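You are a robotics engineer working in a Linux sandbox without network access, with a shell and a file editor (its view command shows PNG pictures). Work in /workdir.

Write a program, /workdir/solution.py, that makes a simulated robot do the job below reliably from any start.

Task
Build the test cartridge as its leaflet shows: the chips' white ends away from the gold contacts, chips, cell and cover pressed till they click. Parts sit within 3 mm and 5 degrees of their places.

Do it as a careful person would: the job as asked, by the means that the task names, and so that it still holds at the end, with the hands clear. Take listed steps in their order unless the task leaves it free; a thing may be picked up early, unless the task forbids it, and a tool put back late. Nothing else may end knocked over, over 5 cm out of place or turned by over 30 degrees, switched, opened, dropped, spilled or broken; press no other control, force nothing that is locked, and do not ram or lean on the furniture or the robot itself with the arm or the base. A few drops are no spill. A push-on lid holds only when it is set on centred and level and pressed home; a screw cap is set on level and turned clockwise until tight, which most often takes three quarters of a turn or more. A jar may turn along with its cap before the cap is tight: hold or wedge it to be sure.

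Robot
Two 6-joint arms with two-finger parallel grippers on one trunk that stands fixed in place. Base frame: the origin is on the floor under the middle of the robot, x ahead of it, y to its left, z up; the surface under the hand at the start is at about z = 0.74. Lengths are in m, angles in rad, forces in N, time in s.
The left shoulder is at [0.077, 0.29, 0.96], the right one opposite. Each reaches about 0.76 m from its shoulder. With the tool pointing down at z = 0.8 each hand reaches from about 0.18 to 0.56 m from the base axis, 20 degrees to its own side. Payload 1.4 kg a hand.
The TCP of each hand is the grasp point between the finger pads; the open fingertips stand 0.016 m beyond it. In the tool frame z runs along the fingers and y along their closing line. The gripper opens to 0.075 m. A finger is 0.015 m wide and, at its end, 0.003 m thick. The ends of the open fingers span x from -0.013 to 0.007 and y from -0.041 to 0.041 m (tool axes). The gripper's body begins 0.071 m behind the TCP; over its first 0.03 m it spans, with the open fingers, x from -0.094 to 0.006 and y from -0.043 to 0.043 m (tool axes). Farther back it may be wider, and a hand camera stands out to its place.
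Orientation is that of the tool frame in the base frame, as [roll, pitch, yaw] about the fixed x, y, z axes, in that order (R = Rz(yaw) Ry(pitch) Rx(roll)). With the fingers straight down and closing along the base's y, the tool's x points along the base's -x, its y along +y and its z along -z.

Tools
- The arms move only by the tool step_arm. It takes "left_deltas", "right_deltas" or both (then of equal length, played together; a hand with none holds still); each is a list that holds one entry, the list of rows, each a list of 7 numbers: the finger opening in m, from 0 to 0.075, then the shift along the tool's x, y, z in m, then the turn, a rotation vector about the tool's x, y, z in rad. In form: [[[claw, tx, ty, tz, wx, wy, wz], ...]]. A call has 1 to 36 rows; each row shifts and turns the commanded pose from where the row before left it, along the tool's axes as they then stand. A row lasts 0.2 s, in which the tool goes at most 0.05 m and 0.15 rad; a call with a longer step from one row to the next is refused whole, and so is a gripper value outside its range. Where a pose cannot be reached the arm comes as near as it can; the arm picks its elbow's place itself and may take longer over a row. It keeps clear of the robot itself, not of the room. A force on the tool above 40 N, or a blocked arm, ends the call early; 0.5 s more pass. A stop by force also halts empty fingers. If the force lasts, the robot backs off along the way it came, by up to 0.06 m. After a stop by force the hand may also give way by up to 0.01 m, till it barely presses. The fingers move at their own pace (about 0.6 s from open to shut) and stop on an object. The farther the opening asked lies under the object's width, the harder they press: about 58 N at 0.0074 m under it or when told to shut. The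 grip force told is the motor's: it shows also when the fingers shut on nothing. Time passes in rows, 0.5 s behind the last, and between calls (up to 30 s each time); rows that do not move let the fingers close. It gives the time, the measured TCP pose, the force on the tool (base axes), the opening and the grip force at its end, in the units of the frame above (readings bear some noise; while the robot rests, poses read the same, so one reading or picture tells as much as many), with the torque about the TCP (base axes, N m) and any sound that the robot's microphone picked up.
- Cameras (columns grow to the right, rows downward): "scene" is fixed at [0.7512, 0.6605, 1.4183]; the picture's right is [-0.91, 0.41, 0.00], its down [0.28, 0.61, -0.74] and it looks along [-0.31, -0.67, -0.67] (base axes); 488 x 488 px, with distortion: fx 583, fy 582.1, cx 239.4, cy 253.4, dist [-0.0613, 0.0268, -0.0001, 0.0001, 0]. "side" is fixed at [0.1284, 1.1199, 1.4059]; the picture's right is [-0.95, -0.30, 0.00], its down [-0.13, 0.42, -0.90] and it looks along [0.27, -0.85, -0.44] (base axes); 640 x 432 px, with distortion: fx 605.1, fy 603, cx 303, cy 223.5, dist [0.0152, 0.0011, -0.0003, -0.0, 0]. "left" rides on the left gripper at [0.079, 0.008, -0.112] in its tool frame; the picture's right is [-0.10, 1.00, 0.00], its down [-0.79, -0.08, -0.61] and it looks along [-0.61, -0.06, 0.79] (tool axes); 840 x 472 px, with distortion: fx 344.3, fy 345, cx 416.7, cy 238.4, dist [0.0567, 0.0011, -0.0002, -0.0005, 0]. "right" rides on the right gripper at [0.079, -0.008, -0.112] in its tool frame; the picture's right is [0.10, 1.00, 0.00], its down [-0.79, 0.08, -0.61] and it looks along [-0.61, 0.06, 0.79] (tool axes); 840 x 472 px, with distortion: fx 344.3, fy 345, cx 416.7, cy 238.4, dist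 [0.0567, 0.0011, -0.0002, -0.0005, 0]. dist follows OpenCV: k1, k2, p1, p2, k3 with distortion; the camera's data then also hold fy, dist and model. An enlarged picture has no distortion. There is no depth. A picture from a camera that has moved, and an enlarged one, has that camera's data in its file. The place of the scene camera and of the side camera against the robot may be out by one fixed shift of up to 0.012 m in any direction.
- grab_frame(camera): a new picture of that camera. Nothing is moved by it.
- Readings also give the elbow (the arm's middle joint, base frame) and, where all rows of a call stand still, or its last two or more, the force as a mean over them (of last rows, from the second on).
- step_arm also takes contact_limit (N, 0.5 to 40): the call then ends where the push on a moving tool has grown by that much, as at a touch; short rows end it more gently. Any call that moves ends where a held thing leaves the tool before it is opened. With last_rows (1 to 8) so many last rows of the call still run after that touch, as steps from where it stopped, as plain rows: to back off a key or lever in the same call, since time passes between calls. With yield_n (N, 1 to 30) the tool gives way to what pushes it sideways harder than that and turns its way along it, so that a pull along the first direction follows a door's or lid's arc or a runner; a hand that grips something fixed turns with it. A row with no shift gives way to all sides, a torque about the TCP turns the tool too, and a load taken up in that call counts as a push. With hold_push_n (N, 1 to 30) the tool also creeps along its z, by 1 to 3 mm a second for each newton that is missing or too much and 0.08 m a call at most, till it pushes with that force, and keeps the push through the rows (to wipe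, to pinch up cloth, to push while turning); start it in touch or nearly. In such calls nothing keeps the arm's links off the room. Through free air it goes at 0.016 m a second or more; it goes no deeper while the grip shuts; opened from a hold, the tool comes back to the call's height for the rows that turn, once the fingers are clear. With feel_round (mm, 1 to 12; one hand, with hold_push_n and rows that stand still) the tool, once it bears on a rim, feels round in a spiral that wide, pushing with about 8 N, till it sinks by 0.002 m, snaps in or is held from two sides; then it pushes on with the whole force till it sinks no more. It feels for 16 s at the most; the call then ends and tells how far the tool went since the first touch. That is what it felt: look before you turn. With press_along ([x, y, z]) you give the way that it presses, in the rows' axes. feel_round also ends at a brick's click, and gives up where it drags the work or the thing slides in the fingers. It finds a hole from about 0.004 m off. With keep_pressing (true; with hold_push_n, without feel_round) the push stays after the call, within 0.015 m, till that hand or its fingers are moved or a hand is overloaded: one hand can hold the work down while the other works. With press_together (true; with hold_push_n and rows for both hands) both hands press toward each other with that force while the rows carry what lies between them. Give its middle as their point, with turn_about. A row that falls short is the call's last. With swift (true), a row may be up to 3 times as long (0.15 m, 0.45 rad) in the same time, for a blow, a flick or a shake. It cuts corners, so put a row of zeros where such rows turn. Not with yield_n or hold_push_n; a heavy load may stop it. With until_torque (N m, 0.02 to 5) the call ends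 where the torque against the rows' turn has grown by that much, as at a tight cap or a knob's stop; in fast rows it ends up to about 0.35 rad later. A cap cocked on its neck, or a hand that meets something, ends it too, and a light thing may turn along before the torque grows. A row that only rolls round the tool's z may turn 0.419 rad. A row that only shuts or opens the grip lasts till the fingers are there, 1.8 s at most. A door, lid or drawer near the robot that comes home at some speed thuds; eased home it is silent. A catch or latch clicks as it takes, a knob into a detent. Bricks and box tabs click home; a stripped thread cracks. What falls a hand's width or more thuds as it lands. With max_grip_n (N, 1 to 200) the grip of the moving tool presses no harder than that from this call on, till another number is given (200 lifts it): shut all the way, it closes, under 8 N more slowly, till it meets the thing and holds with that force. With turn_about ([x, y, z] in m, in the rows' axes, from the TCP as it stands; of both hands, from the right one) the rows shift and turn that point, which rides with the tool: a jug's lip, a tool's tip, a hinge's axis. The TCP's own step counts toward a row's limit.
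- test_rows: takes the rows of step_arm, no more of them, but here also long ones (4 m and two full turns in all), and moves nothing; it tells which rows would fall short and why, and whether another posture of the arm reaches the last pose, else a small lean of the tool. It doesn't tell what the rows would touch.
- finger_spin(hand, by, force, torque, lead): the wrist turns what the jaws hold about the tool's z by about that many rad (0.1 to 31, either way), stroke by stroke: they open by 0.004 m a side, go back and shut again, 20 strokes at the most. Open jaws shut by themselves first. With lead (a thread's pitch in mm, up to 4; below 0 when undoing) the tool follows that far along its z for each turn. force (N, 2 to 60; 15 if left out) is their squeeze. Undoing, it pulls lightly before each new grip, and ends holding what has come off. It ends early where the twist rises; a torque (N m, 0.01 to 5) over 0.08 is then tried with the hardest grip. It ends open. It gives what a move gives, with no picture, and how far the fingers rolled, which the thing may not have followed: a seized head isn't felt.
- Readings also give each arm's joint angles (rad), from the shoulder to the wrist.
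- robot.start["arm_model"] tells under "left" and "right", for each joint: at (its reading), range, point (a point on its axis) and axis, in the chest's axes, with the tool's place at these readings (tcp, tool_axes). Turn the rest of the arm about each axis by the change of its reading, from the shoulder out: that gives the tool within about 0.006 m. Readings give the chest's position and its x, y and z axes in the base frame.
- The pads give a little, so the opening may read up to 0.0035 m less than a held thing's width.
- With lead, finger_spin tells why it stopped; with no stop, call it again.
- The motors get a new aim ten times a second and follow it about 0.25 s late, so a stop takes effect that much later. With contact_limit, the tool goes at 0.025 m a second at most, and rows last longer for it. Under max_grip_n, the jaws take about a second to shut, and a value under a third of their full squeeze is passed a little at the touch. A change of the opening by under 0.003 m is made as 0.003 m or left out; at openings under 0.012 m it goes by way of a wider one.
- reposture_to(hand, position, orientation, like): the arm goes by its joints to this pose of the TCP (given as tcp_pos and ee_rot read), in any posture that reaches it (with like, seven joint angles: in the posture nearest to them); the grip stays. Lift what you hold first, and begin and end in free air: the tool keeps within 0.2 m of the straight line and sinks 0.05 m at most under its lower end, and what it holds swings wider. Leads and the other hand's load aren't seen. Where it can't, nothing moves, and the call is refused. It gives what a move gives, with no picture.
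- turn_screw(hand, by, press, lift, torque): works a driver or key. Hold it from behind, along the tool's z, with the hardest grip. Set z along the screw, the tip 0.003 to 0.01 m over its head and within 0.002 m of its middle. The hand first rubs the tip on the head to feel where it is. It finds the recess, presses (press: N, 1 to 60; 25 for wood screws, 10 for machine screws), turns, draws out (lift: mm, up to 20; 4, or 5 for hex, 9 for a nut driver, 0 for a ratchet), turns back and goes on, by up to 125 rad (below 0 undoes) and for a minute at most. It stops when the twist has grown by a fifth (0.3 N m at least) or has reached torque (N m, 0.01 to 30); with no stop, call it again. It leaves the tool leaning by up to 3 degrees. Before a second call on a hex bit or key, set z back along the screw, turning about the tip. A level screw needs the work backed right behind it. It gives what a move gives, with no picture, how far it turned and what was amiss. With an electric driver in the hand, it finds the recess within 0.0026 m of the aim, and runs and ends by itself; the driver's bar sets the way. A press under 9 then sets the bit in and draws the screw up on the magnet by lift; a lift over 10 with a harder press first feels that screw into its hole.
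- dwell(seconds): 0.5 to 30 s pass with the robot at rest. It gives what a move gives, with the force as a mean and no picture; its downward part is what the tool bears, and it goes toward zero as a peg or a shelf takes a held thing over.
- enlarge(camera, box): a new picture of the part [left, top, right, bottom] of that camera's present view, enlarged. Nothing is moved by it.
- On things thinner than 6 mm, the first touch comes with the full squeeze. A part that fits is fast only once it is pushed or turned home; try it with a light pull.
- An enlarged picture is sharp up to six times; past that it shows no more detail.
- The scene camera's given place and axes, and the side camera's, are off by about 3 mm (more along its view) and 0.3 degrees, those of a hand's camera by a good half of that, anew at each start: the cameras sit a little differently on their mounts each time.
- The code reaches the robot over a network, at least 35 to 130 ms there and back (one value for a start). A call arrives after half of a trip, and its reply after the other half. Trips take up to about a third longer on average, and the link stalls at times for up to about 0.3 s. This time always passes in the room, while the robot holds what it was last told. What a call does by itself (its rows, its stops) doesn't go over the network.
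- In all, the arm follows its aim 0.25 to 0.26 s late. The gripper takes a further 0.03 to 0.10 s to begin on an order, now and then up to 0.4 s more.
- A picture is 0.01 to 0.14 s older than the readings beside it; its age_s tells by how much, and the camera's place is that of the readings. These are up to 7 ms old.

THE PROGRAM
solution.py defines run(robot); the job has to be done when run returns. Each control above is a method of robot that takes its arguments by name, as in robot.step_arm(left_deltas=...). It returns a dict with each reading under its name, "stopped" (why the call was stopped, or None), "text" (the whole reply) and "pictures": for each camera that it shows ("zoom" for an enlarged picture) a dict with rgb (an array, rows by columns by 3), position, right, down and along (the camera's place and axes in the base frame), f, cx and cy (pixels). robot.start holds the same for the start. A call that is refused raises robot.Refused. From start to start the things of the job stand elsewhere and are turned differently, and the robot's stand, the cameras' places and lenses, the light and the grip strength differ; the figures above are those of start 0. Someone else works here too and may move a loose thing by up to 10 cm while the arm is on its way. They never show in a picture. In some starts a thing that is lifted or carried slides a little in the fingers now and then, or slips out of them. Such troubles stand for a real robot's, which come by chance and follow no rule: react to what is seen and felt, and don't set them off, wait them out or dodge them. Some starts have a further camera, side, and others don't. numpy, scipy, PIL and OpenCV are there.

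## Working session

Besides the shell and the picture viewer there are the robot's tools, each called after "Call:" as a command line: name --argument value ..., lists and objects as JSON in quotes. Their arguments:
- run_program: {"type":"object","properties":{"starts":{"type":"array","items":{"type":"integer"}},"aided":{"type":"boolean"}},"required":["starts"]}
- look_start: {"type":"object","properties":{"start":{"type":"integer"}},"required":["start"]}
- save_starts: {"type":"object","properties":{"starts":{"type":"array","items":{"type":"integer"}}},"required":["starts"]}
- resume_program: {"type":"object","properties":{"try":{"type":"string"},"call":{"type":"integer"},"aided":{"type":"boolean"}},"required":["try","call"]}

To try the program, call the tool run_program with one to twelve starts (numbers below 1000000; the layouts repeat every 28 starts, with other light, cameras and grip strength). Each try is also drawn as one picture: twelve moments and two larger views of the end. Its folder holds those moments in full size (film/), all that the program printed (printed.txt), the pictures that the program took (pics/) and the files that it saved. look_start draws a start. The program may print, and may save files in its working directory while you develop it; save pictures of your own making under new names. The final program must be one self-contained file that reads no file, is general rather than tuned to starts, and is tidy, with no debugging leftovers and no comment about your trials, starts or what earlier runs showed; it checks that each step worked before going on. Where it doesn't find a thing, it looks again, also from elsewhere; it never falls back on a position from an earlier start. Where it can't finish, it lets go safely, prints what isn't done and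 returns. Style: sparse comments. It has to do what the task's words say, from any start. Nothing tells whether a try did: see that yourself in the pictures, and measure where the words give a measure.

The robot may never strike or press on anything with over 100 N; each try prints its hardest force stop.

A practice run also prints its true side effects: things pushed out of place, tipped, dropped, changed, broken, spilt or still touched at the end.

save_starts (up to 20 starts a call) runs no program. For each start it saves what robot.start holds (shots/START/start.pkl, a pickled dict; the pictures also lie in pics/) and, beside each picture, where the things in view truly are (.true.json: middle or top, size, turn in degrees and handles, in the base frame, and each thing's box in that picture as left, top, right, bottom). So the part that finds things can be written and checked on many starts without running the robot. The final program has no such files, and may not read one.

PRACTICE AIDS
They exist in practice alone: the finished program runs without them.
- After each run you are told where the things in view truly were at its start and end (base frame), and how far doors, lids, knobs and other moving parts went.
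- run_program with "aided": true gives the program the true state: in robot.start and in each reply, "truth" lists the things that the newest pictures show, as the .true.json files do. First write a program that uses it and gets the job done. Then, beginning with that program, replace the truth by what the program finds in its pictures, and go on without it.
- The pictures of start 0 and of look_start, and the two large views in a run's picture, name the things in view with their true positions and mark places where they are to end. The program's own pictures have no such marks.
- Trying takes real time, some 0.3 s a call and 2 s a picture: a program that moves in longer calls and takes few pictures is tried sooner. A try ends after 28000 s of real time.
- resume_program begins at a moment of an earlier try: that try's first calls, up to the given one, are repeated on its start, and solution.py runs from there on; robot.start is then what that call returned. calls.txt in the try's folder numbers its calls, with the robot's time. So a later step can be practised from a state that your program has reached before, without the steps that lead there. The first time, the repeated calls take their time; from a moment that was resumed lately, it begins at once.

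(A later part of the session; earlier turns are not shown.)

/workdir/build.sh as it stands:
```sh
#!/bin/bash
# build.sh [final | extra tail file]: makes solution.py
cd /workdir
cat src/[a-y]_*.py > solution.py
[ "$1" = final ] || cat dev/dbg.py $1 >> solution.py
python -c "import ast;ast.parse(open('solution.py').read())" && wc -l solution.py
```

```bash
cd /workdir; ./build.sh; cat src/a_geom.py src/b_vision.py
```

```text
2146 solution.py
"""Builds the test cartridge: board, three big chips, logic chip, coin cell, cover.

Lengths are in mm inside this file. Every thing has a small polygon model; fitting these
models to the edges in the pictures tells where the things and the hands truly are.
"""
import contextlib
import itertools
import re

import cv2
import numpy as np
from scipy.spatial import cKDTree
from scipy.spatial.transform import Rotation

DEG = np.pi / 180
HANDS = {"left": 1, "right": -1}


# ---------------------------------------------------------------- poses

def pose(R=None, p=(0, 0, 0)):
    T = np.eye(4)
    if R is not None:
        T[:3, :3] = R
    T[:3, 3] = p
    return T


def shift(x=0, y=0, z=0):
    return pose(p=(x, y, z))


def rot(v):
    return cv2.Rodrigues(np.asarray(v, float))[0]


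def turn(x=0, y=0, z=0):
    return pose(rot(np.array([x, y, z]) * DEG))


def rotvec(T):
    return Rotation.from_matrix(T[:3, :3]).as_rotvec()


def inv(T):
    return pose(T[:3, :3].T, -T[:3, :3].T @ T[:3, 3])


def apply(T, P):
    return np.asarray(P, float) @ T[:3, :3].T + T[:3, 3]


def nudged(T, d):
    """T shifted by d[:3] and turned about its own origin by d[3:] degrees, in outer axes."""
    return pose(rot(np.asarray(d[3:]) * DEG) @ T[:3, :3], T[:3, 3] + d[:3])


def gap(A, B):
    """The nudge that takes A to B."""
    return np.r_[B[:3, 3] - A[:3, 3], rotvec(B @ inv(A)) / DEG]


def norm(v):
    return float(np.linalg.norm(v))


def heading(T):
    return np.arctan2(T[1, 0] - T[0, 1], T[0, 0] + T[1, 1]) / DEG


def tilt(T):
    return np.arccos(np.clip(T[2, 2], -1, 1)) / DEG


def levelled(T):
    return nudged(T, np.r_[0, 0, 0, np.cross(np.sign(T[2, 2]) * T[:3, 2], [0, 0, 1]) / DEG])


def swivelled(T, angles):
    """One pose or a stack of them, each turned about its own origin."""
    turned = turn(*angles) @ T
    turned[..., :3, 3] = T[..., :3, 3]
    return turned


def tool_pose(p, yaw=0, lean=0):
    """Fingers down, closing level; a positive lean points them away from the hand's camera."""
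    return shift(*p) @ turn(z=yaw) @ turn(y=180 - lean)


def between(A, B, step, angle, least=1):
    d = gap(A, B)
    n = max(least, int(np.ceil(max(norm(d[:3]) / step, norm(d[3:]) / angle))))
    return [nudged(A, d * k / n) for k in range(1, n + 1)]


# ---------------------------------------------------------------- boxes

def lattice(box, step):
    """Points through a box (x0, x1, y0, y1, z0, z1), its corners among them."""
    axes = [np.linspace(a, b, int(np.ceil((b - a) / step)) + 1) for a, b in np.reshape(box, (3, 2))]
    return np.array(list(itertools.product(*axes)))


def solids_at(T, boxes):
    return [(inv(T @ shift(*(b[::2] + b[1::2]) / 2)), (b[1::2] - b[::2]) / 2)
            for b in np.array(boxes, float)]


def clearance(clouds, solids):
    """How far each cloud of points stays from the solids. A gap in height counts 2.5 times."""
    P = np.moveaxis(clouds, -1, 0).reshape(3, -1).astype("f4")
    least = np.full(P.shape[1], 99, "f4")
    for T, half in solids:
        x, y, z = np.abs(T[:3, :3].astype("f4") @ P + T[:3, 3:].astype("f4")) - half[:, None].astype("f4")
        least = np.minimum(least, np.maximum(np.maximum(x, y), 2.5 * z))
    return least.reshape(clouds.shape[:-1]).min(-1)


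# ---------------------------------------------------------------- arm kinematics

JOINT_LOW = np.array([-2.583, -1.536, 0.035, -1.536, 0.035, -2.059])
JOINT_HIGH = np.array([3.019, 2.059, 3.054, 1.536, 3.107, 2.059])
JOINT_ZERO = np.array([0, 0, np.pi / 2, np.pi / 2, np.pi / 2, 0])
WRIST = np.array([-44, 0, -166.3, 1])  # in the tool's frame


def forward(hand, q):
    """The tool's pose, and a point and the axis of each joint."""
    s = HANDS[hand]
    points = np.array([[60, 0, 960], [80, 0, 960], [80, 0, 1224], [325, 0, 1284],
                       [325, 0, 1210], [325, 0, 1210]]) + [0, 300.0 * s, 0]
    axes = np.array([[0, 0, -s], [0, 1, 0], [0, 1, 0], [0, 1, 0], [s, 0, 0], [0, 0, s]], float)
    T, P, A = np.eye(4), [], []
    for p, a, angle in zip(points, axes, q - JOINT_ZERO):
        P.append(apply(T, p))
        A.append(T[:3, :3] @ a)
        R = rot(a * angle)
        T = T @ pose(R, p - R @ p)
    return T @ tool_pose((281, 300 * s, 1043.7)), np.array(P), np.array(A)


def joints_for(hand, T):
    """Joint angles for one tool pose or a stack of them; NaN where it is out of reach."""
    s = HANDS[hand]
    x, y, z = T[..., :3, 0], T[..., :3, 1], T[..., :3, 2]
    w = T[..., :3, :] @ WRIST - [60, 300 * s, 960]
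    swing = np.arctan2(w[..., 1], w[..., 0])
    across = np.stack([-np.sin(swing), np.cos(swing), 0 * swing], -1)
    pitch = np.arctan2(-z[..., 0] * np.cos(swing) - z[..., 1] * np.sin(swing), -z[..., 2])
    side = np.arcsin(np.clip((z * across).sum(-1), -1, 1))
    spin = np.arctan2(-(x * across).sum(-1), (y * across).sum(-1))
    out = np.hypot(w[..., 0], w[..., 1]) - 20 + 74 * np.sin(pitch)
    up = w[..., 2] + 74 * np.cos(pitch)
    upper, fore = 264, np.hypot(245, 60)
    c = (out ** 2 + up ** 2 - upper ** 2 - fore ** 2) / (2 * upper * fore)
    bend = np.arccos(np.where(np.abs(c) < 1, c, np.nan))
    q2 = np.arctan2(out, up) - np.arctan2(fore * np.sin(bend), upper + fore * np.cos(bend))
    q3 = bend + np.arctan2(60, 245)
    q4 = (pitch - q2 - q3) % (2 * np.pi) - np.pi
    return np.stack([-s * swing, q2, q3, q4, np.pi / 2 + s * side, s * spin], -1)


def ease(hand, T):
    """How far (rad) the arm stays from its joint limits and from being stretched out."""
    q = joints_for(hand, T)
    room = np.minimum(q - JOINT_LOW, JOINT_HIGH - q).min(-1)
    bend = q[..., 2] - 0.5
    return np.nan_to_num(np.minimum(room, 1.2 * bend * np.abs(bend)), nan=-1)


# ---------------------------------------------------------------- polygon models

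def ring(x, y, r, z, n=12, start=0):
    a = start * DEG + np.arange(n) * 2 * np.pi / n
    return np.c_[x + r * np.cos(a), y + r * np.sin(a), np.full(n, z)]


def rect(x0, x1, y0, y1, z):
    (x0, x1), (y0, y1) = sorted((x0, x1)), sorted((y0, y1))
    return np.array([[x0, y0, z], [x1, y0, z], [x1, y1, z], [x0, y1, z]], float)


class Shape:
    """Coloured quads. A quad's weight tells how far its edges are trusted; 0 only hides."""

    METAL = (150, 145, 135)  # mirrors its surroundings, so it may look lighter or darker than them

    def __init__(self):
        self.quads, self.colours, self.weights, self.below = [], [], [], 0

    def face(self, P, colour, weight=1.0):
        for k in range(1, len(P) - 1, 2):
            self.quads.append(np.array([P[0], P[k], P[k + 1], P[min(k + 2, len(P) - 1)]], float))
            self.colours.append(colour)
            self.weights.append(weight)

    def walls(self, low, high, colour, weight=0.5):
        for k in range(len(low)):
            self.face([low[k - 1], low[k], high[k], high[k - 1]], colour, weight)

    def loft(self, low, high, colour, weight=0.5):
        self.walls(low, high, colour, weight)
        self.face(high, colour, weight)
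        self.face(low[::-1], colour, weight)

    def box(self, x0, x1, y0, y1, z0, z1, colour, weight=0.5):
        self.loft(rect(x0, x1, y0, y1, z0), rect(x0, x1, y0, y1, z1), colour, weight)

    def patch(self, x0, x1, y0, y1, z, colour, weight=1.0):
        self.face(rect(x0, x1, y0, y1, z), colour, weight)

    def ground(self):
        """The quads so far are drawn behind what sinks a little into them."""
        self.below = len(self.quads)

    def done(self):
        self.quads = np.array(self.quads)
        self.setback = np.where(np.arange(len(self.quads)) < self.below, 1.05, 1)
        self.colours = np.array(self.colours, np.float32)
        self.weights = np.array(self.weights, float)
        self.shiny = (self.colours == self.METAL).all(1)
        return self


# ---------------------------------------------------------------- pictures and model fitting

class Picture:
    """A picture without distortion, and its camera's pose T."""

    def __init__(self, rgb, fx, fy, cx, cy, T):
        self.rgb, self.fx, self.fy, self.cx, self.cy, self.T = rgb, fx, fy, cx, cy, T
        self.h, self.w = rgb.shape[:2]
        self.camera, self.anchored = None, False

    @classmethod
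    def of(cls, p):
        fx, fy, rgb = p["f"], p.get("fy", p["f"]), np.ascontiguousarray(p["rgb"])
        if p.get("dist") is not None:
            K = np.array([[fx, 0, p["cx"]], [0, fy, p["cy"]], [0, 0, 1]])
            crop = 1 + max(0, p["dist"][0]) * 0.8 * (p["cx"] ** 2 + p["cy"] ** 2) / fx ** 2
            fx, fy = fx * crop, fy * crop
            maps = cv2.initUndistortRectifyMap(K, np.array(p["dist"], float), None,
                                               K * [crop, crop, 1], rgb.shape[1::-1], cv2.CV_32F)
            rgb = cv2.remap(rgb, *maps, cv2.INTER_CUBIC, borderMode=cv2.BORDER_REPLICATE)
        U, _, V = np.linalg.svd(np.array([p["right"], p["down"], p["along"]], float).T)
        return cls(rgb, fx, fy, p["cx"], p["cy"], pose(U @ V, np.array(p["position"]) * 1000))

    def pixels(self, C):
        z = np.maximum(C[..., 2], 1e-3)
        return np.stack([self.cx + self.fx * C[..., 0] / z, self.cy + self.fy * C[..., 1] / z], -1)

    def project(self, P):
        return self.pixels(apply(inv(self.T), P))

    def shows(self, P, border=0):
        uv = self.project(P)
        return ((uv >= border) & (uv <= [self.w - 1 - border, self.h - 1 - border])).all(-1)

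    def rays(self, uv):
        uv = np.asarray(uv, float)
        d = np.stack([(uv[..., 0] - self.cx) / self.fx, (uv[..., 1] - self.cy) / self.fy,
                      np.ones(uv.shape[:-1])], -1)
        return d @ self.T[:3, :3].T

    def on_level(self, uv, z):
        d = self.rays(uv)
        return self.T[:3, 3] + d * ((z - self.T[2, 3]) / np.minimum(d[..., 2], -1e-3))[..., None]

    def cut(self, low, high, scale=1.0):
        """The part between two pixel corners, made smaller by scale; None if there is none."""
        u0, v0 = np.clip(low, 0, [self.w, self.h]).astype(int)
        u1, v1 = np.clip(high, 0, [self.w, self.h]).astype(int)
        w, h = int((u1 - u0) * scale), int((v1 - v0) * scale)
        if min(w, h) < 12:
            return None
        su, sv = w / (u1 - u0), h / (v1 - v0)
        rgb = cv2.resize(self.rgb[v0:v1, u0:u1], (w, h), interpolation=cv2.INTER_AREA)
        return Picture(rgb, self.fx * su, self.fy * sv, (self.cx - u0 + 0.5) * su - 0.5,
                       (self.cy - v0 + 0.5) * sv - 0.5, self.T)


def spread(counts):
    """For counts [2, 3]: owners [0, 0, 1, 1, 1] and ranks [0, 1, 0, 1, 2]."""
    owner = np.repeat(np.arange(len(counts)), counts)
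    return owner, np.arange(len(owner)) - (np.cumsum(counts) - counts)[owner]


class Drawing:
    """What a picture's camera should see of bodies, each a (shape, pose)."""

    BACKDROP = (175, 170, 160)

    def __init__(self, pic, bodies):
        self.pic = pic
        view = inv(pic.T)
        Q = np.concatenate([apply(view @ T, s.quads) for s, T in bodies])
        body, _ = spread(np.array([len(s.quads) for s, _ in bodies]))
        n = np.cross(Q[:, 2] - Q[:, 0], Q[:, 3] - Q[:, 1])
        n /= np.linalg.norm(n, axis=1, keepdims=True) + 1e-12
        far = (n * Q[:, 0]).sum(1)
        uv = pic.pixels(Q)
        behind = (Q[..., 2] < 5).any(1)
        inside = ((uv.max(1) > 0) & (uv.min(1) < [pic.w, pic.h])).all(1)
        keep = (far < -1e-6) & (Q[..., 2] > 5).any(1) & (inside | behind)
        self.Q, self.body = Q[keep], body[keep]
        self.weight = np.concatenate([s.weights for s, _ in bodies])[keep]
        self.shiny = np.append(np.concatenate([s.shiny for s, _ in bodies])[keep], False)
        light = np.where(self.shiny[:-1], 0.8, 0.66 + 0.34 * np.clip(n[keep] @ pic.T[2, :3], -0.3, 1))
        colours = np.concatenate([s.colours for s, _ in bodies])[keep] * light[:, None]
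        self.colours = np.vstack([colours, self.BACKDROP]).astype(np.float32)
        top = np.where(behind, 0, np.ceil(uv[..., 1].min(1)))[keep]
        bottom = np.where(behind, pic.h, np.floor(uv[..., 1].max(1)))[keep]
        far *= np.concatenate([s.setback for s, _ in bodies])
        self.ids, self.nearness = self.fill(n[keep] / far[keep, None], top, bottom)
        self.rgb = self.colours[self.ids]

    def fill(self, planes, top, bottom):
        pic = self.pic
        top = np.clip(top, 0, pic.h).astype(int)
        bottom = np.clip(bottom, -1, pic.h - 1).astype(int)
        quad, v = spread(np.maximum(bottom - top + 1, 0))
        v = v + top[quad]
        y = (v - pic.cy) / pic.fy
        sides = np.cross(self.Q, np.roll(self.Q, -1, 1))[quad]
        a, b = sides[..., 0], sides[..., 1] * y[:, None] + sides[..., 2]
        x = -b / np.where(np.abs(a) < 1e-12, 1e-12, a) * pic.fx + pic.cx
        real = np.abs(sides).sum(-1) > 1e-9
        left = np.ceil(np.where(real & (a <= -1e-12), x, 0).max(1).clip(0, pic.w)).astype(int)
        right = np.where(real & (a > -1e-12), x, pic.w).min(1).clip(-1, pic.w - 1)
        row, u = spread(np.maximum(np.floor(right).astype(int) - left + 1, 0))
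        plane = planes[quad]
        start = plane[:, 0] * (left - pic.cx) / pic.fx + plane[:, 1] * y + plane[:, 2]
        near = start[row] + (plane[:, 0] / pic.fx)[row] * u
        at = (v * pic.w + left)[row] + u
        nearest = np.zeros(pic.h * pic.w)
        np.maximum.at(nearest, at, near)
        won = near >= nearest[at]
        ids = np.full(pic.h * pic.w, -1)
        ids[at[won]] = quad[row[won]]
        return ids.reshape(pic.h, pic.w), nearest.reshape(pic.h, pic.w)

    def shows(self, count):
        """Where the first count bodies are seen."""
        return np.append(self.body < count, False)[self.ids]

    def hands(self, border):
        """One over the depth of the hands at and round each pixel; 0 away from them."""
        near = np.where(np.append(self.weight == 0, False)[self.ids], self.nearness, 0)
        return cv2.dilate(near.astype("f4"), np.ones((2 * border + 1,) * 2))

    def outline(self, count, step):
        """Points along the visible edges of the first count bodies."""
        pic = self.pic
        quads = np.flatnonzero((self.body < count) & (self.weight > 0.01))
        quad, corner = np.repeat(quads, 4), np.tile(np.arange(4), len(quads))
        A, B = self.Q[quad, corner], self.Q[quad, (corner + 1) % 4]
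        t0, t1 = np.zeros(len(A)), np.ones(len(A))
        for wall in ([pic.fx, 0, pic.cx - 4], [-pic.fx, 0, pic.w - 5 - pic.cx],
                     [0, pic.fy, pic.cy - 4], [0, -pic.fy, pic.h - 5 - pic.cy]):
            a, b = A @ wall, B @ wall
            t = a / np.where(np.abs(a - b) < 1e-9, 1e-9, a - b)
            t0 = np.where(a < 0, np.where(b < 0, 2, np.maximum(t0, t)), t0)
            t1 = np.where(b < 0, np.minimum(t1, t), t1)
        A, B = A + (B - A) * t0[:, None], A + (B - A) * t1[:, None]
        along = pic.pixels(B) - pic.pixels(A)
        length = np.where(t1 > t0, np.linalg.norm(along, axis=1), 0)
        counts = np.where(length > 1.5, np.ceil(np.minimum(length / step, 60)), 0).astype(int)
        edge, k = spread(counts)
        s = (k + 0.5) / counts[edge]
        s = s * A[edge, 2] / (s * A[edge, 2] + (1 - s) * B[edge, 2])
        C = A[edge] + (B - A)[edge] * s[:, None]
        normal = along[edge][:, ::-1] * [-1, 1] / length[edge, None]
        uv = pic.pixels(C)
        inner, outer = (self.ids[tuple(np.rint(uv + d * normal).astype(int).T[::-1])]
                        for d in (-0.9, 0.9))
        contrast = np.abs(self.colours[inner] - self.colours[outer]).max(1)
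        ok = (inner == quad[edge]) & (contrast > 12)
        either_way = (self.shiny[inner] | self.shiny[outer]) & (self.colours[outer].max(1) > 40) \
            & (self.colours[inner].max(1) > 40)
        weight = self.weight[quad[edge]] * np.minimum(1, 0.3 + length[edge] / step) / (1 + either_way)
        return dict(C=C[ok], uv=uv[ok], normal=normal[ok], either_way=either_way[ok], weight=weight[ok])


def profiles(image, uv, normal, reach):
    """The change of colour across edges, from -reach to reach pixels off them."""
    at = (uv[:, None] + normal[:, None] * np.arange(-reach - 1, reach + 2)[:, None]).astype("f4")
    line = cv2.remap(image, at[..., 0], at[..., 1], cv2.INTER_LINEAR,
                     borderMode=cv2.BORDER_REPLICATE)
    return line[:, 2:] - line[:, :-2]


def match_edges(pic, moving, others, reach, step=9):
    """For points on the moving bodies' edges: how like the picture is at each offset."""
    drawing = Drawing(pic, moving + others)
    e = drawing.outline(len(moving), step)
    ok = drawing.hands(4)[tuple(np.rint(e["uv"]).astype(int).T[::-1])] * e["C"][:, 2] < 1
    e = {k: v[ok] for k, v in e.items()}
    if ok.sum() < 4:
        return None
    window = np.exp(-0.5 * (np.arange(-4, 5) / 2.2) ** 2).astype("f4")
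    model = profiles(cv2.GaussianBlur(drawing.rgb, (0, 0), 1.1), e["uv"], e["normal"], 4)
    seen = profiles(cv2.GaussianBlur(pic.rgb.astype("f4"), (0, 0), 0.8), e["uv"], e["normal"],
                    reach + 4)
    slide = np.lib.stride_tricks.sliding_window_view
    strength = np.einsum("nkc,k->n", model ** 2, window)[:, None] + 1e-3
    common = np.einsum("ndck,nkc->nd", slide(seen, 9, 1), model * window[:, None])
    energy = slide((seen ** 2).sum(2), 9, 1) @ window
    common[e["either_way"]] = np.abs(common[e["either_way"]])
    e["like"] = common / np.sqrt(strength * (energy + 0.03 * strength + 150))
    e["P"] = apply(pic.T, e["C"])
    (x, y, z), (nu, nv) = e["C"].T, e["normal"].T * [[pic.fx], [pic.fy]]
    e["pull"] = np.c_[nu / z, nv / z, -(nu * x + nv * y) / z ** 2] @ pic.T[:3, :3].T
    return e


def best_offsets(like, guess, width):
    """The best match near each guessed offset, between pixels, and how good it is."""
    reach = like.shape[1] // 2
    near = np.exp(-0.5 * ((np.arange(-reach, reach + 1) - guess[:, None]) / width) ** 2)
    peak = np.zeros(like.shape, bool)
    peak[:, 1:-1] = (like[:, 1:-1] >= like[:, :-2]) & (like[:, 1:-1] > like[:, 2:])
    merit = np.where(peak, np.maximum(like, 0) ** 2 * near, 0)
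    rows, k = np.arange(len(like)), merit.argmax(1).clip(1, 2 * reach - 1)
    a, b, c = like[rows, k - 1], like[rows, k], like[rows, k + 1]
    offset = k - reach + (0.5 * (a - c) / np.minimum(a - 2 * b + c, -1e-6)).clip(-0.6, 0.6)
    return offset, np.where(merit[rows, k] > 1e-4, b, 0)


class Fit:
    """A pose T found in pictures. score: the share of its edges that are there."""

    def __init__(self, T, score=0.0, points=0, cov=None):
        self.T, self.score, self.points = T, score, points
        self.cov = np.eye(6) * 1e4 if cov is None else cov

    def sure(self, score=0.5, points=25):
        return self.score >= score and self.points >= points


def variance(xy, z, lean, yaw):
    return np.diag(np.array([xy, xy, z, lean, lean, yaw], float) ** 2)


def fit_pose(pics, parts, T, cov, others, radii, prior=None):
    """Moves rigidly joined parts, each (shape, pose in T), till their edges lie on the pictures'.

    cov is the spread of the pose about prior (T if left out), radii the search width per round.
    """
    prior = T if prior is None else prior
    stiffness, rng = np.linalg.inv(cov), np.random.default_rng(0)
    reach, fit = 12, Fit(T)
    for radius in radii:
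        moving = [(s, T @ at) for s, at in parts]
        corners = np.concatenate([apply(at, s.quads.reshape(-1, 3)) for s, at in moving])
        found = []
        for pic in pics:
            C = apply(inv(pic.T), corners)
            size = pic.fx / max(60, norm(T[:3, 3] - pic.T[:3, 3]))
            scale = min(1, (reach - 1) / (radius * size))
            uv, border = pic.pixels(C), (reach + 6) / scale
            if C[:, 2].min() < 5:
                uv = np.array([[0, 0], [pic.w, pic.h]])
            part = pic.cut(uv.min(0) - border, uv.max(0) + border, scale)
            e = part and match_edges(part, moving, others, reach)
            if e:
                found.append(e)
        if not found:
            fit = Fit(T)
            continue
        P, pull, like, weight = (np.concatenate([e[k] for e in found])
                                 for k in ("P", "pull", "like", "weight"))
        J = np.c_[pull, np.cross(P - T[:3, 3], pull) * DEG]
        to_prior = gap(T, prior)
        d = coarse_step(J, like, weight, stiffness, to_prior, radius, rng)
        for width in (2.0, 1.5, 1.0, 1.0):
            offset, good = best_offsets(like, J @ d, width * 1.5)
            w = weight * (good.clip(0.4, 1) - 0.4) / 0.6 / (1 + ((offset - J @ d) / width) ** 2) ** 2
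            trust = 3 * min(1, 150 / max(w.sum(), 1))
            H = trust * (J.T * w) @ J + stiffness
            d = np.linalg.solve(H, trust * (J.T * w) @ offset + stiffness @ to_prior)
        T = nudged(T, d)
        hit = (good.clip(0.4, 0.8) - 0.4) / 0.4 * np.exp(-0.5 * ((offset - J @ d) / 1.5) ** 2)
        fit = Fit(T, (hit * weight).sum() / weight.sum(), int((hit > 0.5).sum()), np.linalg.inv(H))
    return fit


def coarse_step(J, like, weight, stiffness, to_prior, radius, rng):
    """Searches at random for the nudge that puts most edges on a match."""
    pick = rng.permutation(len(J))[:400]
    J, like, weight = J[pick], np.maximum(like[pick], 0) ** 2, weight[pick] / weight[pick].sum()
    reach, rows = like.shape[1] // 2, np.arange(len(J))
    widest = min(reach, 1.5 * radius * np.median(np.linalg.norm(J[:, :3], axis=1)))
    cov = np.linalg.inv(stiffness + (J.T * weight) @ J / (0.35 * widest) ** 2)
    root = np.linalg.cholesky(cov)
    seeds = np.zeros((1, 6))
    for size, blur in ((1, 1.6), (0.45, 1.1), (0.2, 0.7), (0.1, 0.5)):
        table = np.pad(cv2.GaussianBlur(like, (9, 1), blur), ((0, 0), (1, 1)))
        tries = seeds[rng.integers(len(seeds), size=500)] + size * rng.normal(size=(500, 6)) @ root.T
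        tries = np.vstack([seeds, tries])
        k = np.rint(tries @ J.T).clip(-reach - 1, reach + 1).astype(int) + reach + 1
        off = tries - to_prior
        merit = table[rows, k] @ weight - 0.002 * ((off @ stiffness) * off).sum(1)
        seeds = tries[np.argsort(-merit)[:12]]
    return seeds[0]
```

```bash
cd /workdir; cat src/c_parts.py src/d_arm.py
```

```text
# ---------------------------------------------------------------- the kit and its parts
# A part's origin is the middle of its underside. Built in, its x points away from the contacts.

BLACK, WHITE, GREY, TIN = (28, 22, 20), (240, 235, 225), (150, 145, 140), Shape.METAL
MAT, WOOD, PINK, GREEN = (85, 130, 165), (215, 160, 85), (225, 120, 130), (25, 135, 55)
GOLD, CREAM, SLATE, TINNED = (235, 180, 50), (225, 215, 195), (105, 100, 100), (170, 160, 148)
LABELS = {"program chip": (215, 30, 15), "picture chip": (235, 190, 25),
          "memory chip": (20, 80, 200)}
SIDES = (-1, 1)
QUADRANTS = list(itertools.product(SIDES, SIDES))
TABLE, LEAFLET_FOOT = -11, 125  # in the kit's frame: a height, and a distance behind its middle
FOAMS = [(-44.8, 124.8 + 54.9 * k, 18.7, 11.1) for k in range(3)] + [(-45, -125, 13.7, 7.3)]
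SOCKETS = [(45 - 23 * k, 19, 10.27, 7.62, 14) for k in range(3)] + [(-19.5, 13.9, 6.47, 3.81, 10)]


def kit_shape():
    s = Shape()
    s.patch(-900, 900, -1500, 1500, TABLE - 30, (200, 195, 185), 0.001)
    s.box(-100, 100, -280, 280, TABLE + 0.5, -1.3, (190, 145, 75), 0.3)
    s.box(-99.7, 99.7, -279.7, 279.7, -1.3, 0, MAT, 1)
    s.patch(-96.75, -85.6, -48.1, 48.1, 0.35, WHITE)
    s.ground()
    for x, y, length, width in FOAMS:
        s.box(x - length, x + length, y - width, y + width, 0, 12.1, PINK, 0.7)
        for row in np.array(SIDES) * (width - 3.48):
            s.patch(x + 1.4 - length, x - 1.4 + length, y + row - 0.8, y + row + 0.8, 12.12, (50, 10, 12))
    s.loft(ring(-45, -195, 9.6, 0, 16), ring(-45, -195, 9.6, 10, 16), PINK)
    for a, b in QUADRANTS:
        for x, y0, y1 in ((29.5, 48.35, 62.35), (15.45, 62.35, 69.45)):
            low, high = (rect(a * x - 15, a * 36.5 - 15, b * y0, b * y1, z) for z in (0, 2.35))
            s.walls(low, high, (95, 65, 30), 0.4)
            s.face(high, WOOD, 0.7)
    for b in SIDES:
        s.box(28, 68, 185 + b * 25, 185 + b * 35, 0, 12, WOOD, 0.1)
    return s.done()


def shell_shape():
    s = Shape()
    s.box(-29, 29, -62, 62, 0, 2.76, GREY)
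    rim = [rect(-x, x, -y, y, z) for x, y, z in (
        (26.4, 59.4, 2.76), (26.4, 59.4, 4.8), (25.7, 58.75, 7.15), (24.6, 57.6, 7.15),
        (24.6, 57.6, 2.76))]
    for low, high, weight in zip(rim, rim[1:], (0.3, 0.3, 0.5, 0.3)):
        s.walls(low, high, GREY, weight)
    for x, y in ((4, 33), (4, -10), (10, -42), (-19, 52), (-19, -52)):
        s.loft(ring(x, y, 4.2, 2.76), ring(x, y, 4.2, 7), GREY)
    for y in (-52, 52):
        s.walls(ring(-19, y, 2.23, 7), ring(-19, y, 2.23, 10.2), GREY)
        s.loft(ring(-19, y, 2.23, 10.2), ring(-19, y, 1.4, 13.2), GREY)
    return s.done()


def board_shape():
    s, floor, top = Shape(), 1.67, 7.33
    s.box(-25, 25, -58, 58, 0, floor, GREEN, 0.7)
    for y in (-52, 52):
        s.face(ring(-19, y, 2.55, floor + 0.02, 16), (20, 45, 60), 0.5)
    for y in range(-42, 43, 3):
        s.patch(-24.78, -18, y - 1.08, y + 1.08, floor + 0.1, GOLD, 0.5)
    for y, length, width, row, pins in SOCKETS:
        m = length - 0.77
        for border, colour in ((0.64, (205, 220, 195)), (0.41, GREEN)):
            a, b = length + border, width + border
            s.patch(4 - a, 4 + a, y - b, y + b, floor + 0.07 - border / 10, colour, 0.7)
        s.walls(*(rect(4 - length, 4 + length, y - width, y + width, z) for z in (floor, top)), SLATE)
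        s.patch(4 - m, 4 + m, y - row + 1.33, y + row - 1.33, top, SLATE, 0.5)
        for d in SIDES:
            c = y + d * row
            s.patch(4 + d * m, 4 + d * length, y - width, y + width, top, SLATE, 0.5)
            s.patch(4 - m, 4 + m, c + d * 1.33, y + d * width, top, SLATE, 0.5)
            neck, foot = (rect(4.84 - m, 3.16 + m, c - 0.49, c + 0.49, z)
                          for z in (top - 0.84, floor + 0.05))
            s.walls(rect(4 - m, 4 + m, c - 1.33, c + 1.33, top), neck, (85, 80, 80), 0.3)
            s.walls(neck, foot, BLACK)
            s.face(foot, BLACK)
            for x in 4 + (np.arange(pins) - (pins - 1) / 2) * 2.54:
                s.patch(x - 0.67, x + 0.67, c + d * 1.48, c + d * 2.32, top + 0.05, TINNED, 0.3)
    s.loft(ring(6, -42, 13.6, floor, 20), ring(6, -42, 13.6, 4.1, 20), CREAM)
    s.face(ring(6, -42, 4, 4.12, 20), GOLD)
    for angle in (55, 125, -55, -125):
        tab = [apply(shift(6, -42) @ turn(z=angle), rect(r, 15.05, -3.05, 3.05, z))
               for r, z in ((12.46, floor), (12.46, 6.14), (13.47, 7.69))]
        s.walls(tab[0], tab[1], CREAM, 0.3)
        s.loft(tab[1], tab[2], CREAM, 0.3)
    return s.done()


def chip_shape(label, length, width, row, pins):
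    s = Shape()
    s.box(-length, length, -width, width, 5.6, 9.6, BLACK, 0.8)
    s.patch(length - 6.75, length - 0.6, 0.35 - width, width - 0.35, 9.98, WHITE)
    if label:
        s.patch(-17.45, 10.24, -6.82, 6.82, 9.98, label)
    for x, d in itertools.product((np.arange(pins) - (pins - 1) / 2) * 2.54, SIDES):
        s.box(x - 0.75, x + 0.75, d * (row - 0.6), d * (row + 0.3), 5.17, 7.73, TIN, 0.4)
        s.box(x - 0.33, x + 0.33, d * (row - 0.29), d * (row + 0.29), 0, 5.17, TIN, 0.15)
    return s.done()


def cell_shape(dark=False):
    """Its face is dark, within a bright bevel, when it mirrors the gripper."""
    s, bright = Shape(), (205, 200, 190)
    low, high, top = (ring(0, 0, r, z, 32) for r, z in ((12.25, 0.83), (12.25, 4.5), (11.75, 4.92)))
    s.walls(low, high, TIN)
    s.face(low[::-1], bright)
    if dark:
        s.walls(high, top, bright)
        s.face(top, (70, 64, 55))
    else:
        s.face(high, bright)
    s.patch(-4.52, 4.52, -0.83, 0.83, 4.94, (55, 48, 45), 0.5 if dark else 1)
    s.patch(-0.83, 0.83, -4.52, 4.52, 4.95, (55, 48, 45), 0.5 if dark else 1)
    return s.done()


def cover_shape():
    s = Shape()
    s.box(-29, 29, -62, 62, 10, 19.1, GREY, 0.7)
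    s.box(27, 29, -62, 62, 0, 10, GREY, 0.3)
    for d in SIDES:
        s.box(-29, 27, d * 60, d * 62, 0, 10, GREY, 0.3)
        s.box(-29, -27, d * 48, d * 60, 0, 10, GREY, 0.3)
    s.patch(-16.9, -7, -48, 48, 19.66, BLACK)
    bars = [(20, 30, 200), (220, 25, 20), (220, 25, 200), (25, 200, 35), (25, 205, 205),
            (230, 220, 25), WHITE]
    for y, colour in zip(np.arange(7) * 96 / 7 - 48, bars):
        s.patch(-7, 23, y, y + 96 / 7, 19.66, colour)
    return s.done()


KIT = kit_shape()
KIT_BOXES = [(-900, 900, -1500, 1500, -200, TABLE), (-100, 100, -280, 280, -50, 0),
             (-54.6, -35.4, -204.6, -185.4, -50, 10), (28, 68, 150, 160, -50, 12),
             (28, 68, 210, 220, -50, 12), (-51.4, 21.4, 48.3, 69.4, -50, 2.44),
             (-51.4, 21.4, -69.4, -48.3, -50, 2.44),
             *[(x - a, x + a, y - b, y + b, -50, 12.1) for x, y, a, b in FOAMS]]


# ---------------------------------------------------------------- the gripper

FINGER = np.array([(-94, 6.5, 32, -66), (-32.1, 6.5, 12.5, -25), (-26.6, 6, 7.66, -12.4),
                   (-5.9, 6.15, 2.75, 14.55)])  # sections: x from, x to, thickness, z
TIP = 15.5
EYE = np.array([79.0, 0, -112])


def finger_shape(d, weight):
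    s = Shape()
    sections = [rect(x0, x1, 0, d * thick, z) for x0, x1, thick, z in FINGER]
    s.walls(sections[0], sections[1], BLACK, 0)
    s.walls(sections[1], sections[2], BLACK, weight)
    s.loft(sections[2], sections[3], BLACK, weight)
    return s.done()


def palm_shape():
    s = Shape()
    s.box(-94, 8, -70, 70, -101, -62, BLACK, 0)
    return s.done()


def finger_points():
    points = []
    for z in (TIP, 14, 12, 9.5, 6.5, 3, -1, -6, -12, -19, -27, -38, -52, -66):
        x0, x1, thick = (np.interp(z, FINGER[:, 3], FINGER[:, k]) for k in range(3))
        points += itertools.product(np.linspace(x0, x1, 7), (0, thick), [z])
    return np.array(points)


PALM = palm_shape()
FINGERS = {(d, weight): finger_shape(d, weight) for d in SIDES for weight in (0, 1)}
HAND_POINTS = np.vstack([finger_points(), finger_points() * [1, -1, 1],
                         lattice((-94, 8, -45, 45, -101, -66), 35),
                         lattice((62, 96, -22, 22, -128, -96), 22),
                         lattice((-80, 10, -45, 45, -210, -130), 45)])
HAND_SPREAD = np.zeros_like(HAND_POINTS)
HAND_SPREAD[:2 * len(finger_points()), 1] = np.repeat([0.5, -0.5], len(finger_points()))


def finger_bodies(T, width, weight=0):
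    return [(FINGERS[d, weight], T @ shift(y=d * width / 2)) for d in SIDES]


def hand_points(tools, widths):
    """Points all over the gripper, for one tool pose and opening or for stacks of them."""
    P = HAND_POINTS + np.multiply.outer(widths, HAND_SPREAD)
    return P @ np.swapaxes(tools[..., :3, :3], -1, -2) + tools[..., None, :3, 3]


def pad_pose(lean, band):
    """The leaning tool whose lowest band of pad is centred over the origin and just reaches it."""
    x, z = np.meshgrid(np.arange(-27, 6.3, 0.25), np.arange(TIP, -12, -0.25))
    on_pad = x >= np.interp(z, FINGER[:, 3], FINGER[:, 0])
    T = tool_pose((0, 0, 0), 0, lean)
    P = apply(T, np.c_[x[on_pad], 0 * x[on_pad], z[on_pad]])
    low = P[:, 2].min()
    return shift(-P[P[:, 2] < low + band, 0].mean(), 0, -low) @ T


PADS, TIPS = ([pad_pose(lean, band) for lean in range(-35, 46, 5)] for band in (3.5, 0.3))


# ---------------------------------------------------------------- kinds of parts

UPRIGHT, UPSIDE_DOWN = [(0, 0)], [(180, 0)]
LEANING = [(25, 0), (-25, 0), (0, 20), (0, -20), (100, 0), (-100, 0)]
LEANING_OVER = [(155, 0), (180, 20), (115, 0), (90, 0)]


class Kind:
    """A sort of part.

    boxes: the room it takes. jaws: its pinches. seat: its place, in the part that it goes on. hover: the height over that place
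    at which it is clear. proud: how high it stays until it is pressed. presses: how the fingers
    may stand on it for that, each (yaw, opening). rests: the rolls and pitches that it may lie
    in, likely ones first. homes: its places in the kit. guises: other ways it may look.
    """

    DEPTHS = ((4.4, 0), (1.7, 0.4), (0.8, 1), (0, 2))

    def __init__(self, name, shape, boxes, jaws, on, seat, hover, proud=0.0, presses=(),
                 rests=(UPRIGHT, UPSIDE_DOWN), homes=(), guises=()):
        self.name, self.shape, self.boxes, self.on, self.seat = name, shape, boxes, on, seat
        self.hover, self.proud, self.presses = hover, proud, presses
        self.rests, self.homes, self.guises = rests, homes, guises
        low, high = np.min(boxes, 0)[::2], np.max(boxes, 0)[1::2]
        self.bounds = np.c_[low, high].ravel()
        self.corners = lattice(self.bounds, 1000)
        self.feet = self.corners[self.corners[:, 2] == 0]
        self.middle, self.radius, self.top = (low + high) / 2, norm(high - low) / 2, high[2]
        tools = [(turn(y=side) @ turn(z=flip) @ shift(z=-depth) @ pad, shallow)
                 for side in (0, 90, 180, 270) for flip in (0, 180)
                 for depth, shallow in self.DEPTHS for pad in PADS]
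        grips = [(before @ tool, after @ tool, width, cost + shallow)
                 for before, after, width, cost in jaws for tool, shallow in tools]
        self.grips, self.holds, self.widths, self.costs = map(np.array, zip(*grips))


def pinch(middle, yaw, width, cost=0, skew=0, roll=0):
    """Two faces to hold. Fingers that come askew, to reach farther, turn the part as they shut."""
    before, after = (shift(*middle) @ turn(z=angle) @ turn(x=roll) for angle in (yaw + skew, yaw))
    return before, after, width + abs(skew) / 4 + abs(roll) / 10, cost + abs(skew) / 6 + abs(roll) / 3


def big_chip(name, label, y, rests):
    jaws = [pinch((0, 0, 7.6), 90, 36.5), *[pinch((x, 0, 7.6), 0, 15.8, abs(x) / 8) for x in (0, 8, -8)]]
    return Kind(name, chip_shape(label, 18.25, 7.14, 7.62, 14), [(-18.25, 18.25, -7.9, 7.9, 0, 10)],
                jaws, BOARD, shift(4, y, 1.9), 7.5, 3.4, [(90, 22)], rests)


SHELL = Kind("bottom shell", shell_shape(),
             [(-29, 29, -62, 62, 0, 2.76), (-26.4, 26.4, 57.6, 59.4, 0, 7.15),
              (-26.4, 26.4, -59.4, -57.6, 0, 7.15), (24.6, 26.4, -59.4, 59.4, 0, 7.15),
              (-26.4, -24.6, -59.4, 59.4, 0, 7.15), (-21.3, -16.7, 49.7, 54.3, 0, 13.2),
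              (-21.3, -16.7, -54.3, -49.7, 0, 13.2)],
             [pinch((0, 0, 2.4), 90, 58)], None, shift(-15, 0, 0), 6, homes=[shift(-15, 0, 0)])
BOARD = Kind("board", board_shape(),
             [(-25, 25, -58, 58, 0, 1.67), (-15, 23, -11.3, 55.3, 0, 7.33),
              (-9.9, 17.9, -25.9, -13.1, 0, 7.33), (-7.6, 19.6, -55.6, -28.4, 0, 4.1),
              (-5.1, 17.1, -33.5, -27.9, 0, 7.69), (-5.1, 17.1, -56.1, -50.5, 0, 7.69)],
             [pinch((0, 0, 0.8), 90, 50, 4),
              *[pinch((4, -1, 5.6), 90, 38, 0, skew) for skew in (0, -8, 8, -15, 15)]], SHELL, shift(z=7), 9.5,
             homes=[shift(48, 185, 12)])
BIG_CHIPS = [big_chip(name, label, socket[0], (UPRIGHT, LEANING))
             for (name, label), socket in zip(LABELS.items(), SOCKETS)]
UNREAD_CHIP = big_chip("big chip", None, SOCKETS[1][0], (UPSIDE_DOWN, LEANING_OVER))
LOGIC_CHIP = Kind("logic chip", chip_shape(None, 13.19, 3.34, 3.81, 10),
                  [(-13.2, 13.2, -4.1, 4.1, 0, 10)],
                  [pinch((0, 0, 7.6), 0, 8.2), pinch((0, 0, 7.6), 90, 26.4)], BOARD, shift(4, -19.5, 1.9),
                  7.5, 3.4, [(90, 14)], (UPRIGHT + UPSIDE_DOWN, LEANING + LEANING_OVER),
                  [shift(-45, -125, 6.8)])
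CELL = Kind("coin cell", cell_shape(), [(-12.3, 12.3, -12.3, 12.3, 0, 5)],
            [pinch((0, 0, 3.2), yaw, 24.6) for yaw in (0, 45, 90, 135)], BOARD, shift(6, -42, 4.1),
            6, 1.2, [(yaw, 12) for yaw in range(0, 180, 30)], homes=[shift(-45, -195, 10)],
            guises=[cell_shape(dark=True)])
COVER = Kind("cover", cover_shape(), [(-29, 29, -62, 62, 0, 19.6)],
             [pinch((0, y, 12.4), 90, 58, abs(y) / 25) for y in (0, -25, 25)]
             + [pinch((0, y, 12.4), 90, 58, 2, skew, roll)
                for y in (-42, 42) for skew in (0, -15, 15) for roll in (0, -8, 8)], SHELL, shift(z=2.76), 8, 1.5,
             [(0, 50), (90, 30)])
STEPS = [[SHELL], [BOARD], BIG_CHIPS, [LOGIC_CHIP], [CELL], [COVER]]
# ---------------------------------------------------------------- the robot

class Link:
    """The robot's controls and its latest readings."""

    def __init__(self, robot):
        self.robot, self.readings, self.clicks = robot, dict(robot.start), 0

    def call(self, control, **arguments):
        reply = getattr(self.robot, control)(**arguments)
        self.readings.update(reply)
        self.clicks += bool(re.search("heard:.*(snap|click)", reply["text"]))
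        return reply


class Camera:
    def __init__(self, link, name):
        self.link, self.name = link, name
        self.lens = link.robot.start["pictures"][name]
        self.first = Picture.of(self.lens)

    def shoot(self, T, focus=None):
        """A picture from pose T: all of the view, or enlarged round the points in focus."""
        if focus is None:
            shot = self.link.call("grab_frame", camera=self.name)["pictures"][self.name]
        else:
            C = apply(inv(T), focus)
            xy = (C[:, :2] / np.maximum(C[:, 2:], 20)).clip(-1.5, 1.5)
            if self.lens.get("dist") is not None:
                xy *= 1 + self.lens["dist"][0] * (xy ** 2).sum(1, keepdims=True)
            uv = xy * self.lens["f"] + [self.lens["cx"], self.lens["cy"]]
            size = np.array([self.first.w, self.first.h])
            half = size / 2 * np.clip((np.ptp(uv, axis=0) / size).max(), 1 / 6, 0.99)
            middle = ((uv.min(0) + uv.max(0)) / 2).clip(half, size - half)
            box = np.r_[middle - half, middle + half].round(1).tolist()
            shot = self.link.call("enlarge", camera=self.name, box=box)["pictures"]["zoom"]
        pic = Picture.of(shot)
        pic.T, pic.camera = T, self.name
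        return pic


class ArmError:
    """A Gaussian process over the arm's postures for how far the tool is from its reading."""

    PLAY = 0.12

    def __init__(self, hand):
        self.hand, self.sightings = hand, []

    def features(self, T):
        q = joints_for(self.hand, T)
        if np.isnan(q).any():
            q = joints_for(self.hand, shift(*(0.1 * ([60, 300 * HANDS[self.hand], 960] - T[:3, 3]))) @ T)
        q = np.nan_to_num(q)
        _, points, axes = forward(self.hand, q)
        J = np.c_[np.cross(axes, T[:3, 3] - points) * DEG, axes].T
        lever = np.linalg.norm(T[:2, 3] - points[:, :2], axis=1) / 400
        tool = np.kron(np.diag([2.0, 2.0]), T[:3, :3])
        frame = np.diag([8, 8, 4, 0.3, 0.3, 0.6])
        frame[:2, 5] = np.array([-T[1, 3], T[0, 3] - 500]) * 0.6 * DEG
        return q, J, np.c_[0.7 * J, 0.7 * (J * lever)[:, 1:4], tool, frame]

    @staticmethod
    def kernel(a, b):
        near = np.exp(-0.5 * ((a[0] - b[0]) ** 2).sum() / 0.7 ** 2)
        return a[2] @ b[2].T + near * 0.25 ** 2 * a[1] @ b[1].T

    def learn(self, read, true, cov):
        f, error = self.features(read), gap(read, true)
        noise = cov + self.PLAY ** 2 * f[1] @ f[1].T + variance(0.2, 0.2, 0.05, 0.05)
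        kept = [s for s in self.sightings for apart in [norm(s[0][0] - f[0])]
                if (apart > 0.08 or np.trace(s[2]) < 0.5 * np.trace(noise))
                and norm((s[1] - error) * [1, 1, 1, 3, 3, 3]) < 7 + 30 * apart]
        self.sightings = kept[-29:] + [(f, error, noise)]
        self.inverse = np.linalg.inv(np.block([
            [self.kernel(a[0], b[0]) + a[2] * (a is b) for b in self.sightings] for a in self.sightings]))

    def at(self, T):
        """The error to expect at the reading T, and its covariance."""
        f = self.features(T)
        cov = self.kernel(f, f) + self.PLAY ** 2 * f[1] @ f[1].T
        if not self.sightings:
            return np.zeros(6), cov
        K = np.hstack([self.kernel(f, s[0]) for s in self.sightings])
        gain = K @ self.inverse
        return gain @ np.concatenate([s[1] for s in self.sightings]), cov - gain @ K.T


class Arm:
    """T is where the tool truly is, as far as known; aim is the pose last commanded."""

    SETTLING = 0.007  # rad a row: how fast the links take up a change in their errors

    def __init__(self, link, hand):
        self.link, self.hand = link, hand
        self.camera, self.error = Camera(link, hand), ArmError(hand)
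        self.aim = self.T = self.read()
        self.claw = self.width()
        self.mount = inv(self.T) @ self.camera.first.T
        self.drift = np.zeros(6)  # the error to expect over the kit
        self.cut_short = self.adrift = False  # a move cut short leaves the robot's own aim in doubt

    def reading(self, name):
        return self.link.readings[f"{self.hand}_{name}"]

    def read(self):
        R = Rotation.from_euler("xyz", self.reading("ee_rot")).as_matrix()
        return pose(R, np.array(self.reading("tcp_pos")) * 1000)

    def width(self):
        return self.reading("gripper_width") * 1000

    def lift_force(self):
        return self.reading("wrist_force")[2]

    def shoot(self, focus=None):
        return self.camera.shoot(self.T @ self.mount, focus)

    def calibrate(self):
        """Finds how the camera sits on the hand from the fingertips in its picture."""
        pic = self.camera.shoot(self.mount, lattice((-8, 8, -48, 48, -20, 20), 100))
        fit = fit_pose([pic], finger_bodies(np.eye(4), self.width(), 1), np.eye(4),
                       variance(1.6, 1.6, 0.1, 0.1), [], (5, 2, 1, 0.5))
        if fit.sure():
            self.mount = inv(fit.T) @ self.mount

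    def ease(self, T):
        true = shift(*-self.drift[:3]) @ T
        return np.minimum(ease(self.hand, true), ease(self.hand, swivelled(true, -self.drift[3:])))

    def inward(self):
        """The level direction from the tool to the shoulder."""
        way = np.r_[[60, 300 * HANDS[self.hand]] - self.T[:2, 3], 0]
        return way / norm(way)

    def doubt(self):
        return self.error.at(self.read())[1]

    def seen_at(self, T, cov):
        self.error.learn(self.read(), T, cov)
        self.T = T
        self.drift = self.error.at(tool_pose((500, 100 * HANDS[self.hand], 800), 0, 20))[0]

    def reading_for(self, T):
        return nudged(T, -self.error.at(nudged(T, -self.error.at(T)[0]))[0])

    def follow(self, path, claw=None, **options):
        """Moves through true poses, one a row."""
        self.claw = self.claw if claw is None else claw
        first, last = gap(self.T, self.aim), gap(path[-1], self.reading_for(path[-1]))
        aims = [nudged(T, first + (last - first) * (k + 1) / len(path)) for k, T in enumerate(path)]
        return self.command(aims, **options)

    def settle(self, aim, back):
        """Comes to an aim from the same side each time, so that the joints' play repeats."""
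        aside = np.cross(self.inward(), [0, 0, 4]) + [0, 0, 3]
        start = shift(*back) @ aim
        rise = [shift(*back) @ self.aim] if gap(self.aim, start)[:3] @ back > 0 else []
        return self.command(rise + [shift(*aside) @ start, start, start, aim])

    def push(self, d, steps=1, **options):
        return self.command([shift(*np.multiply(d, (k + 1) / steps)) @ self.aim for k in range(steps)],
                            **options)

    def rows_to(self, aims):
        """Rows through the aims, slower where the arm is so stretched that its errors change fast."""
        poses, rows, owed = np.array([self.aim, *aims]), [], 0
        errors = joints_for(self.hand, swivelled(poses, self.drift[3:])) - joints_for(self.hand, poses)
        changes = np.nan_to_num(np.abs(np.diff(errors, axis=0)).max(1) / self.SETTLING, nan=4).clip(0, 12)
        for target, change in zip(aims, changes):
            steps = between(self.aim, target, 48, 8.3, max(1, int(owed + change - 2)))
            owed = max(0, owed + change - len(steps))
            for T in steps:
                d = inv(self.aim) @ T
                step = np.r_[(d[:3, 3] / 1000).round(4), rotvec(d).round(3)]
                rows.append([round(float(np.clip(self.claw, 0, 75)) / 1000, 4), *step.tolist()])
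                self.aim = self.aim @ pose(rot(step[3:]), step[:3] * 1000)
        return rows

    def command(self, aims, **options):
        rows, before = self.rows_to(aims), self.read()
        play = gap(before, self.T) - self.error.at(before)[0]
        for k in range(0, len(rows), 36):
            reply = self.link.call("step_arm", **{f"{self.hand}_deltas": [rows[k:k + 36]]}, **options)
            self.cut_short = bool(reply["stopped"]) or "out of reach" in reply["text"]
            if self.cut_short:
                self.aim, self.adrift = self.read(), True
                break
        play *= np.exp(-(norm(gap(before, self.read())[:3]) / 25) ** 2)
        self.T = nudged(self.read(), self.error.at(self.read())[0] + play)
        return reply

    def restate_aim(self):
        """In free air: makes the robot's aim the same as ours again."""
        with contextlib.suppress(self.link.robot.Refused):
            self.link.call("reposture_to", hand=self.hand, like=self.reading("joint angles"),
                           position=(self.aim[:3, 3] / 1000).tolist(),
                           orientation=Rotation.from_matrix(self.aim[:3, :3]).as_euler("xyz").tolist())
            self.T, self.adrift = nudged(self.read(), self.error.at(self.read())[0]), False

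    def go(self, T, claw=None, step=25, **options):
        return self.follow(between(self.T, T, step, 7), claw, **options)

    def grip(self, claw, **options):
        self.claw = claw
        return self.command([self.aim], **options)
```

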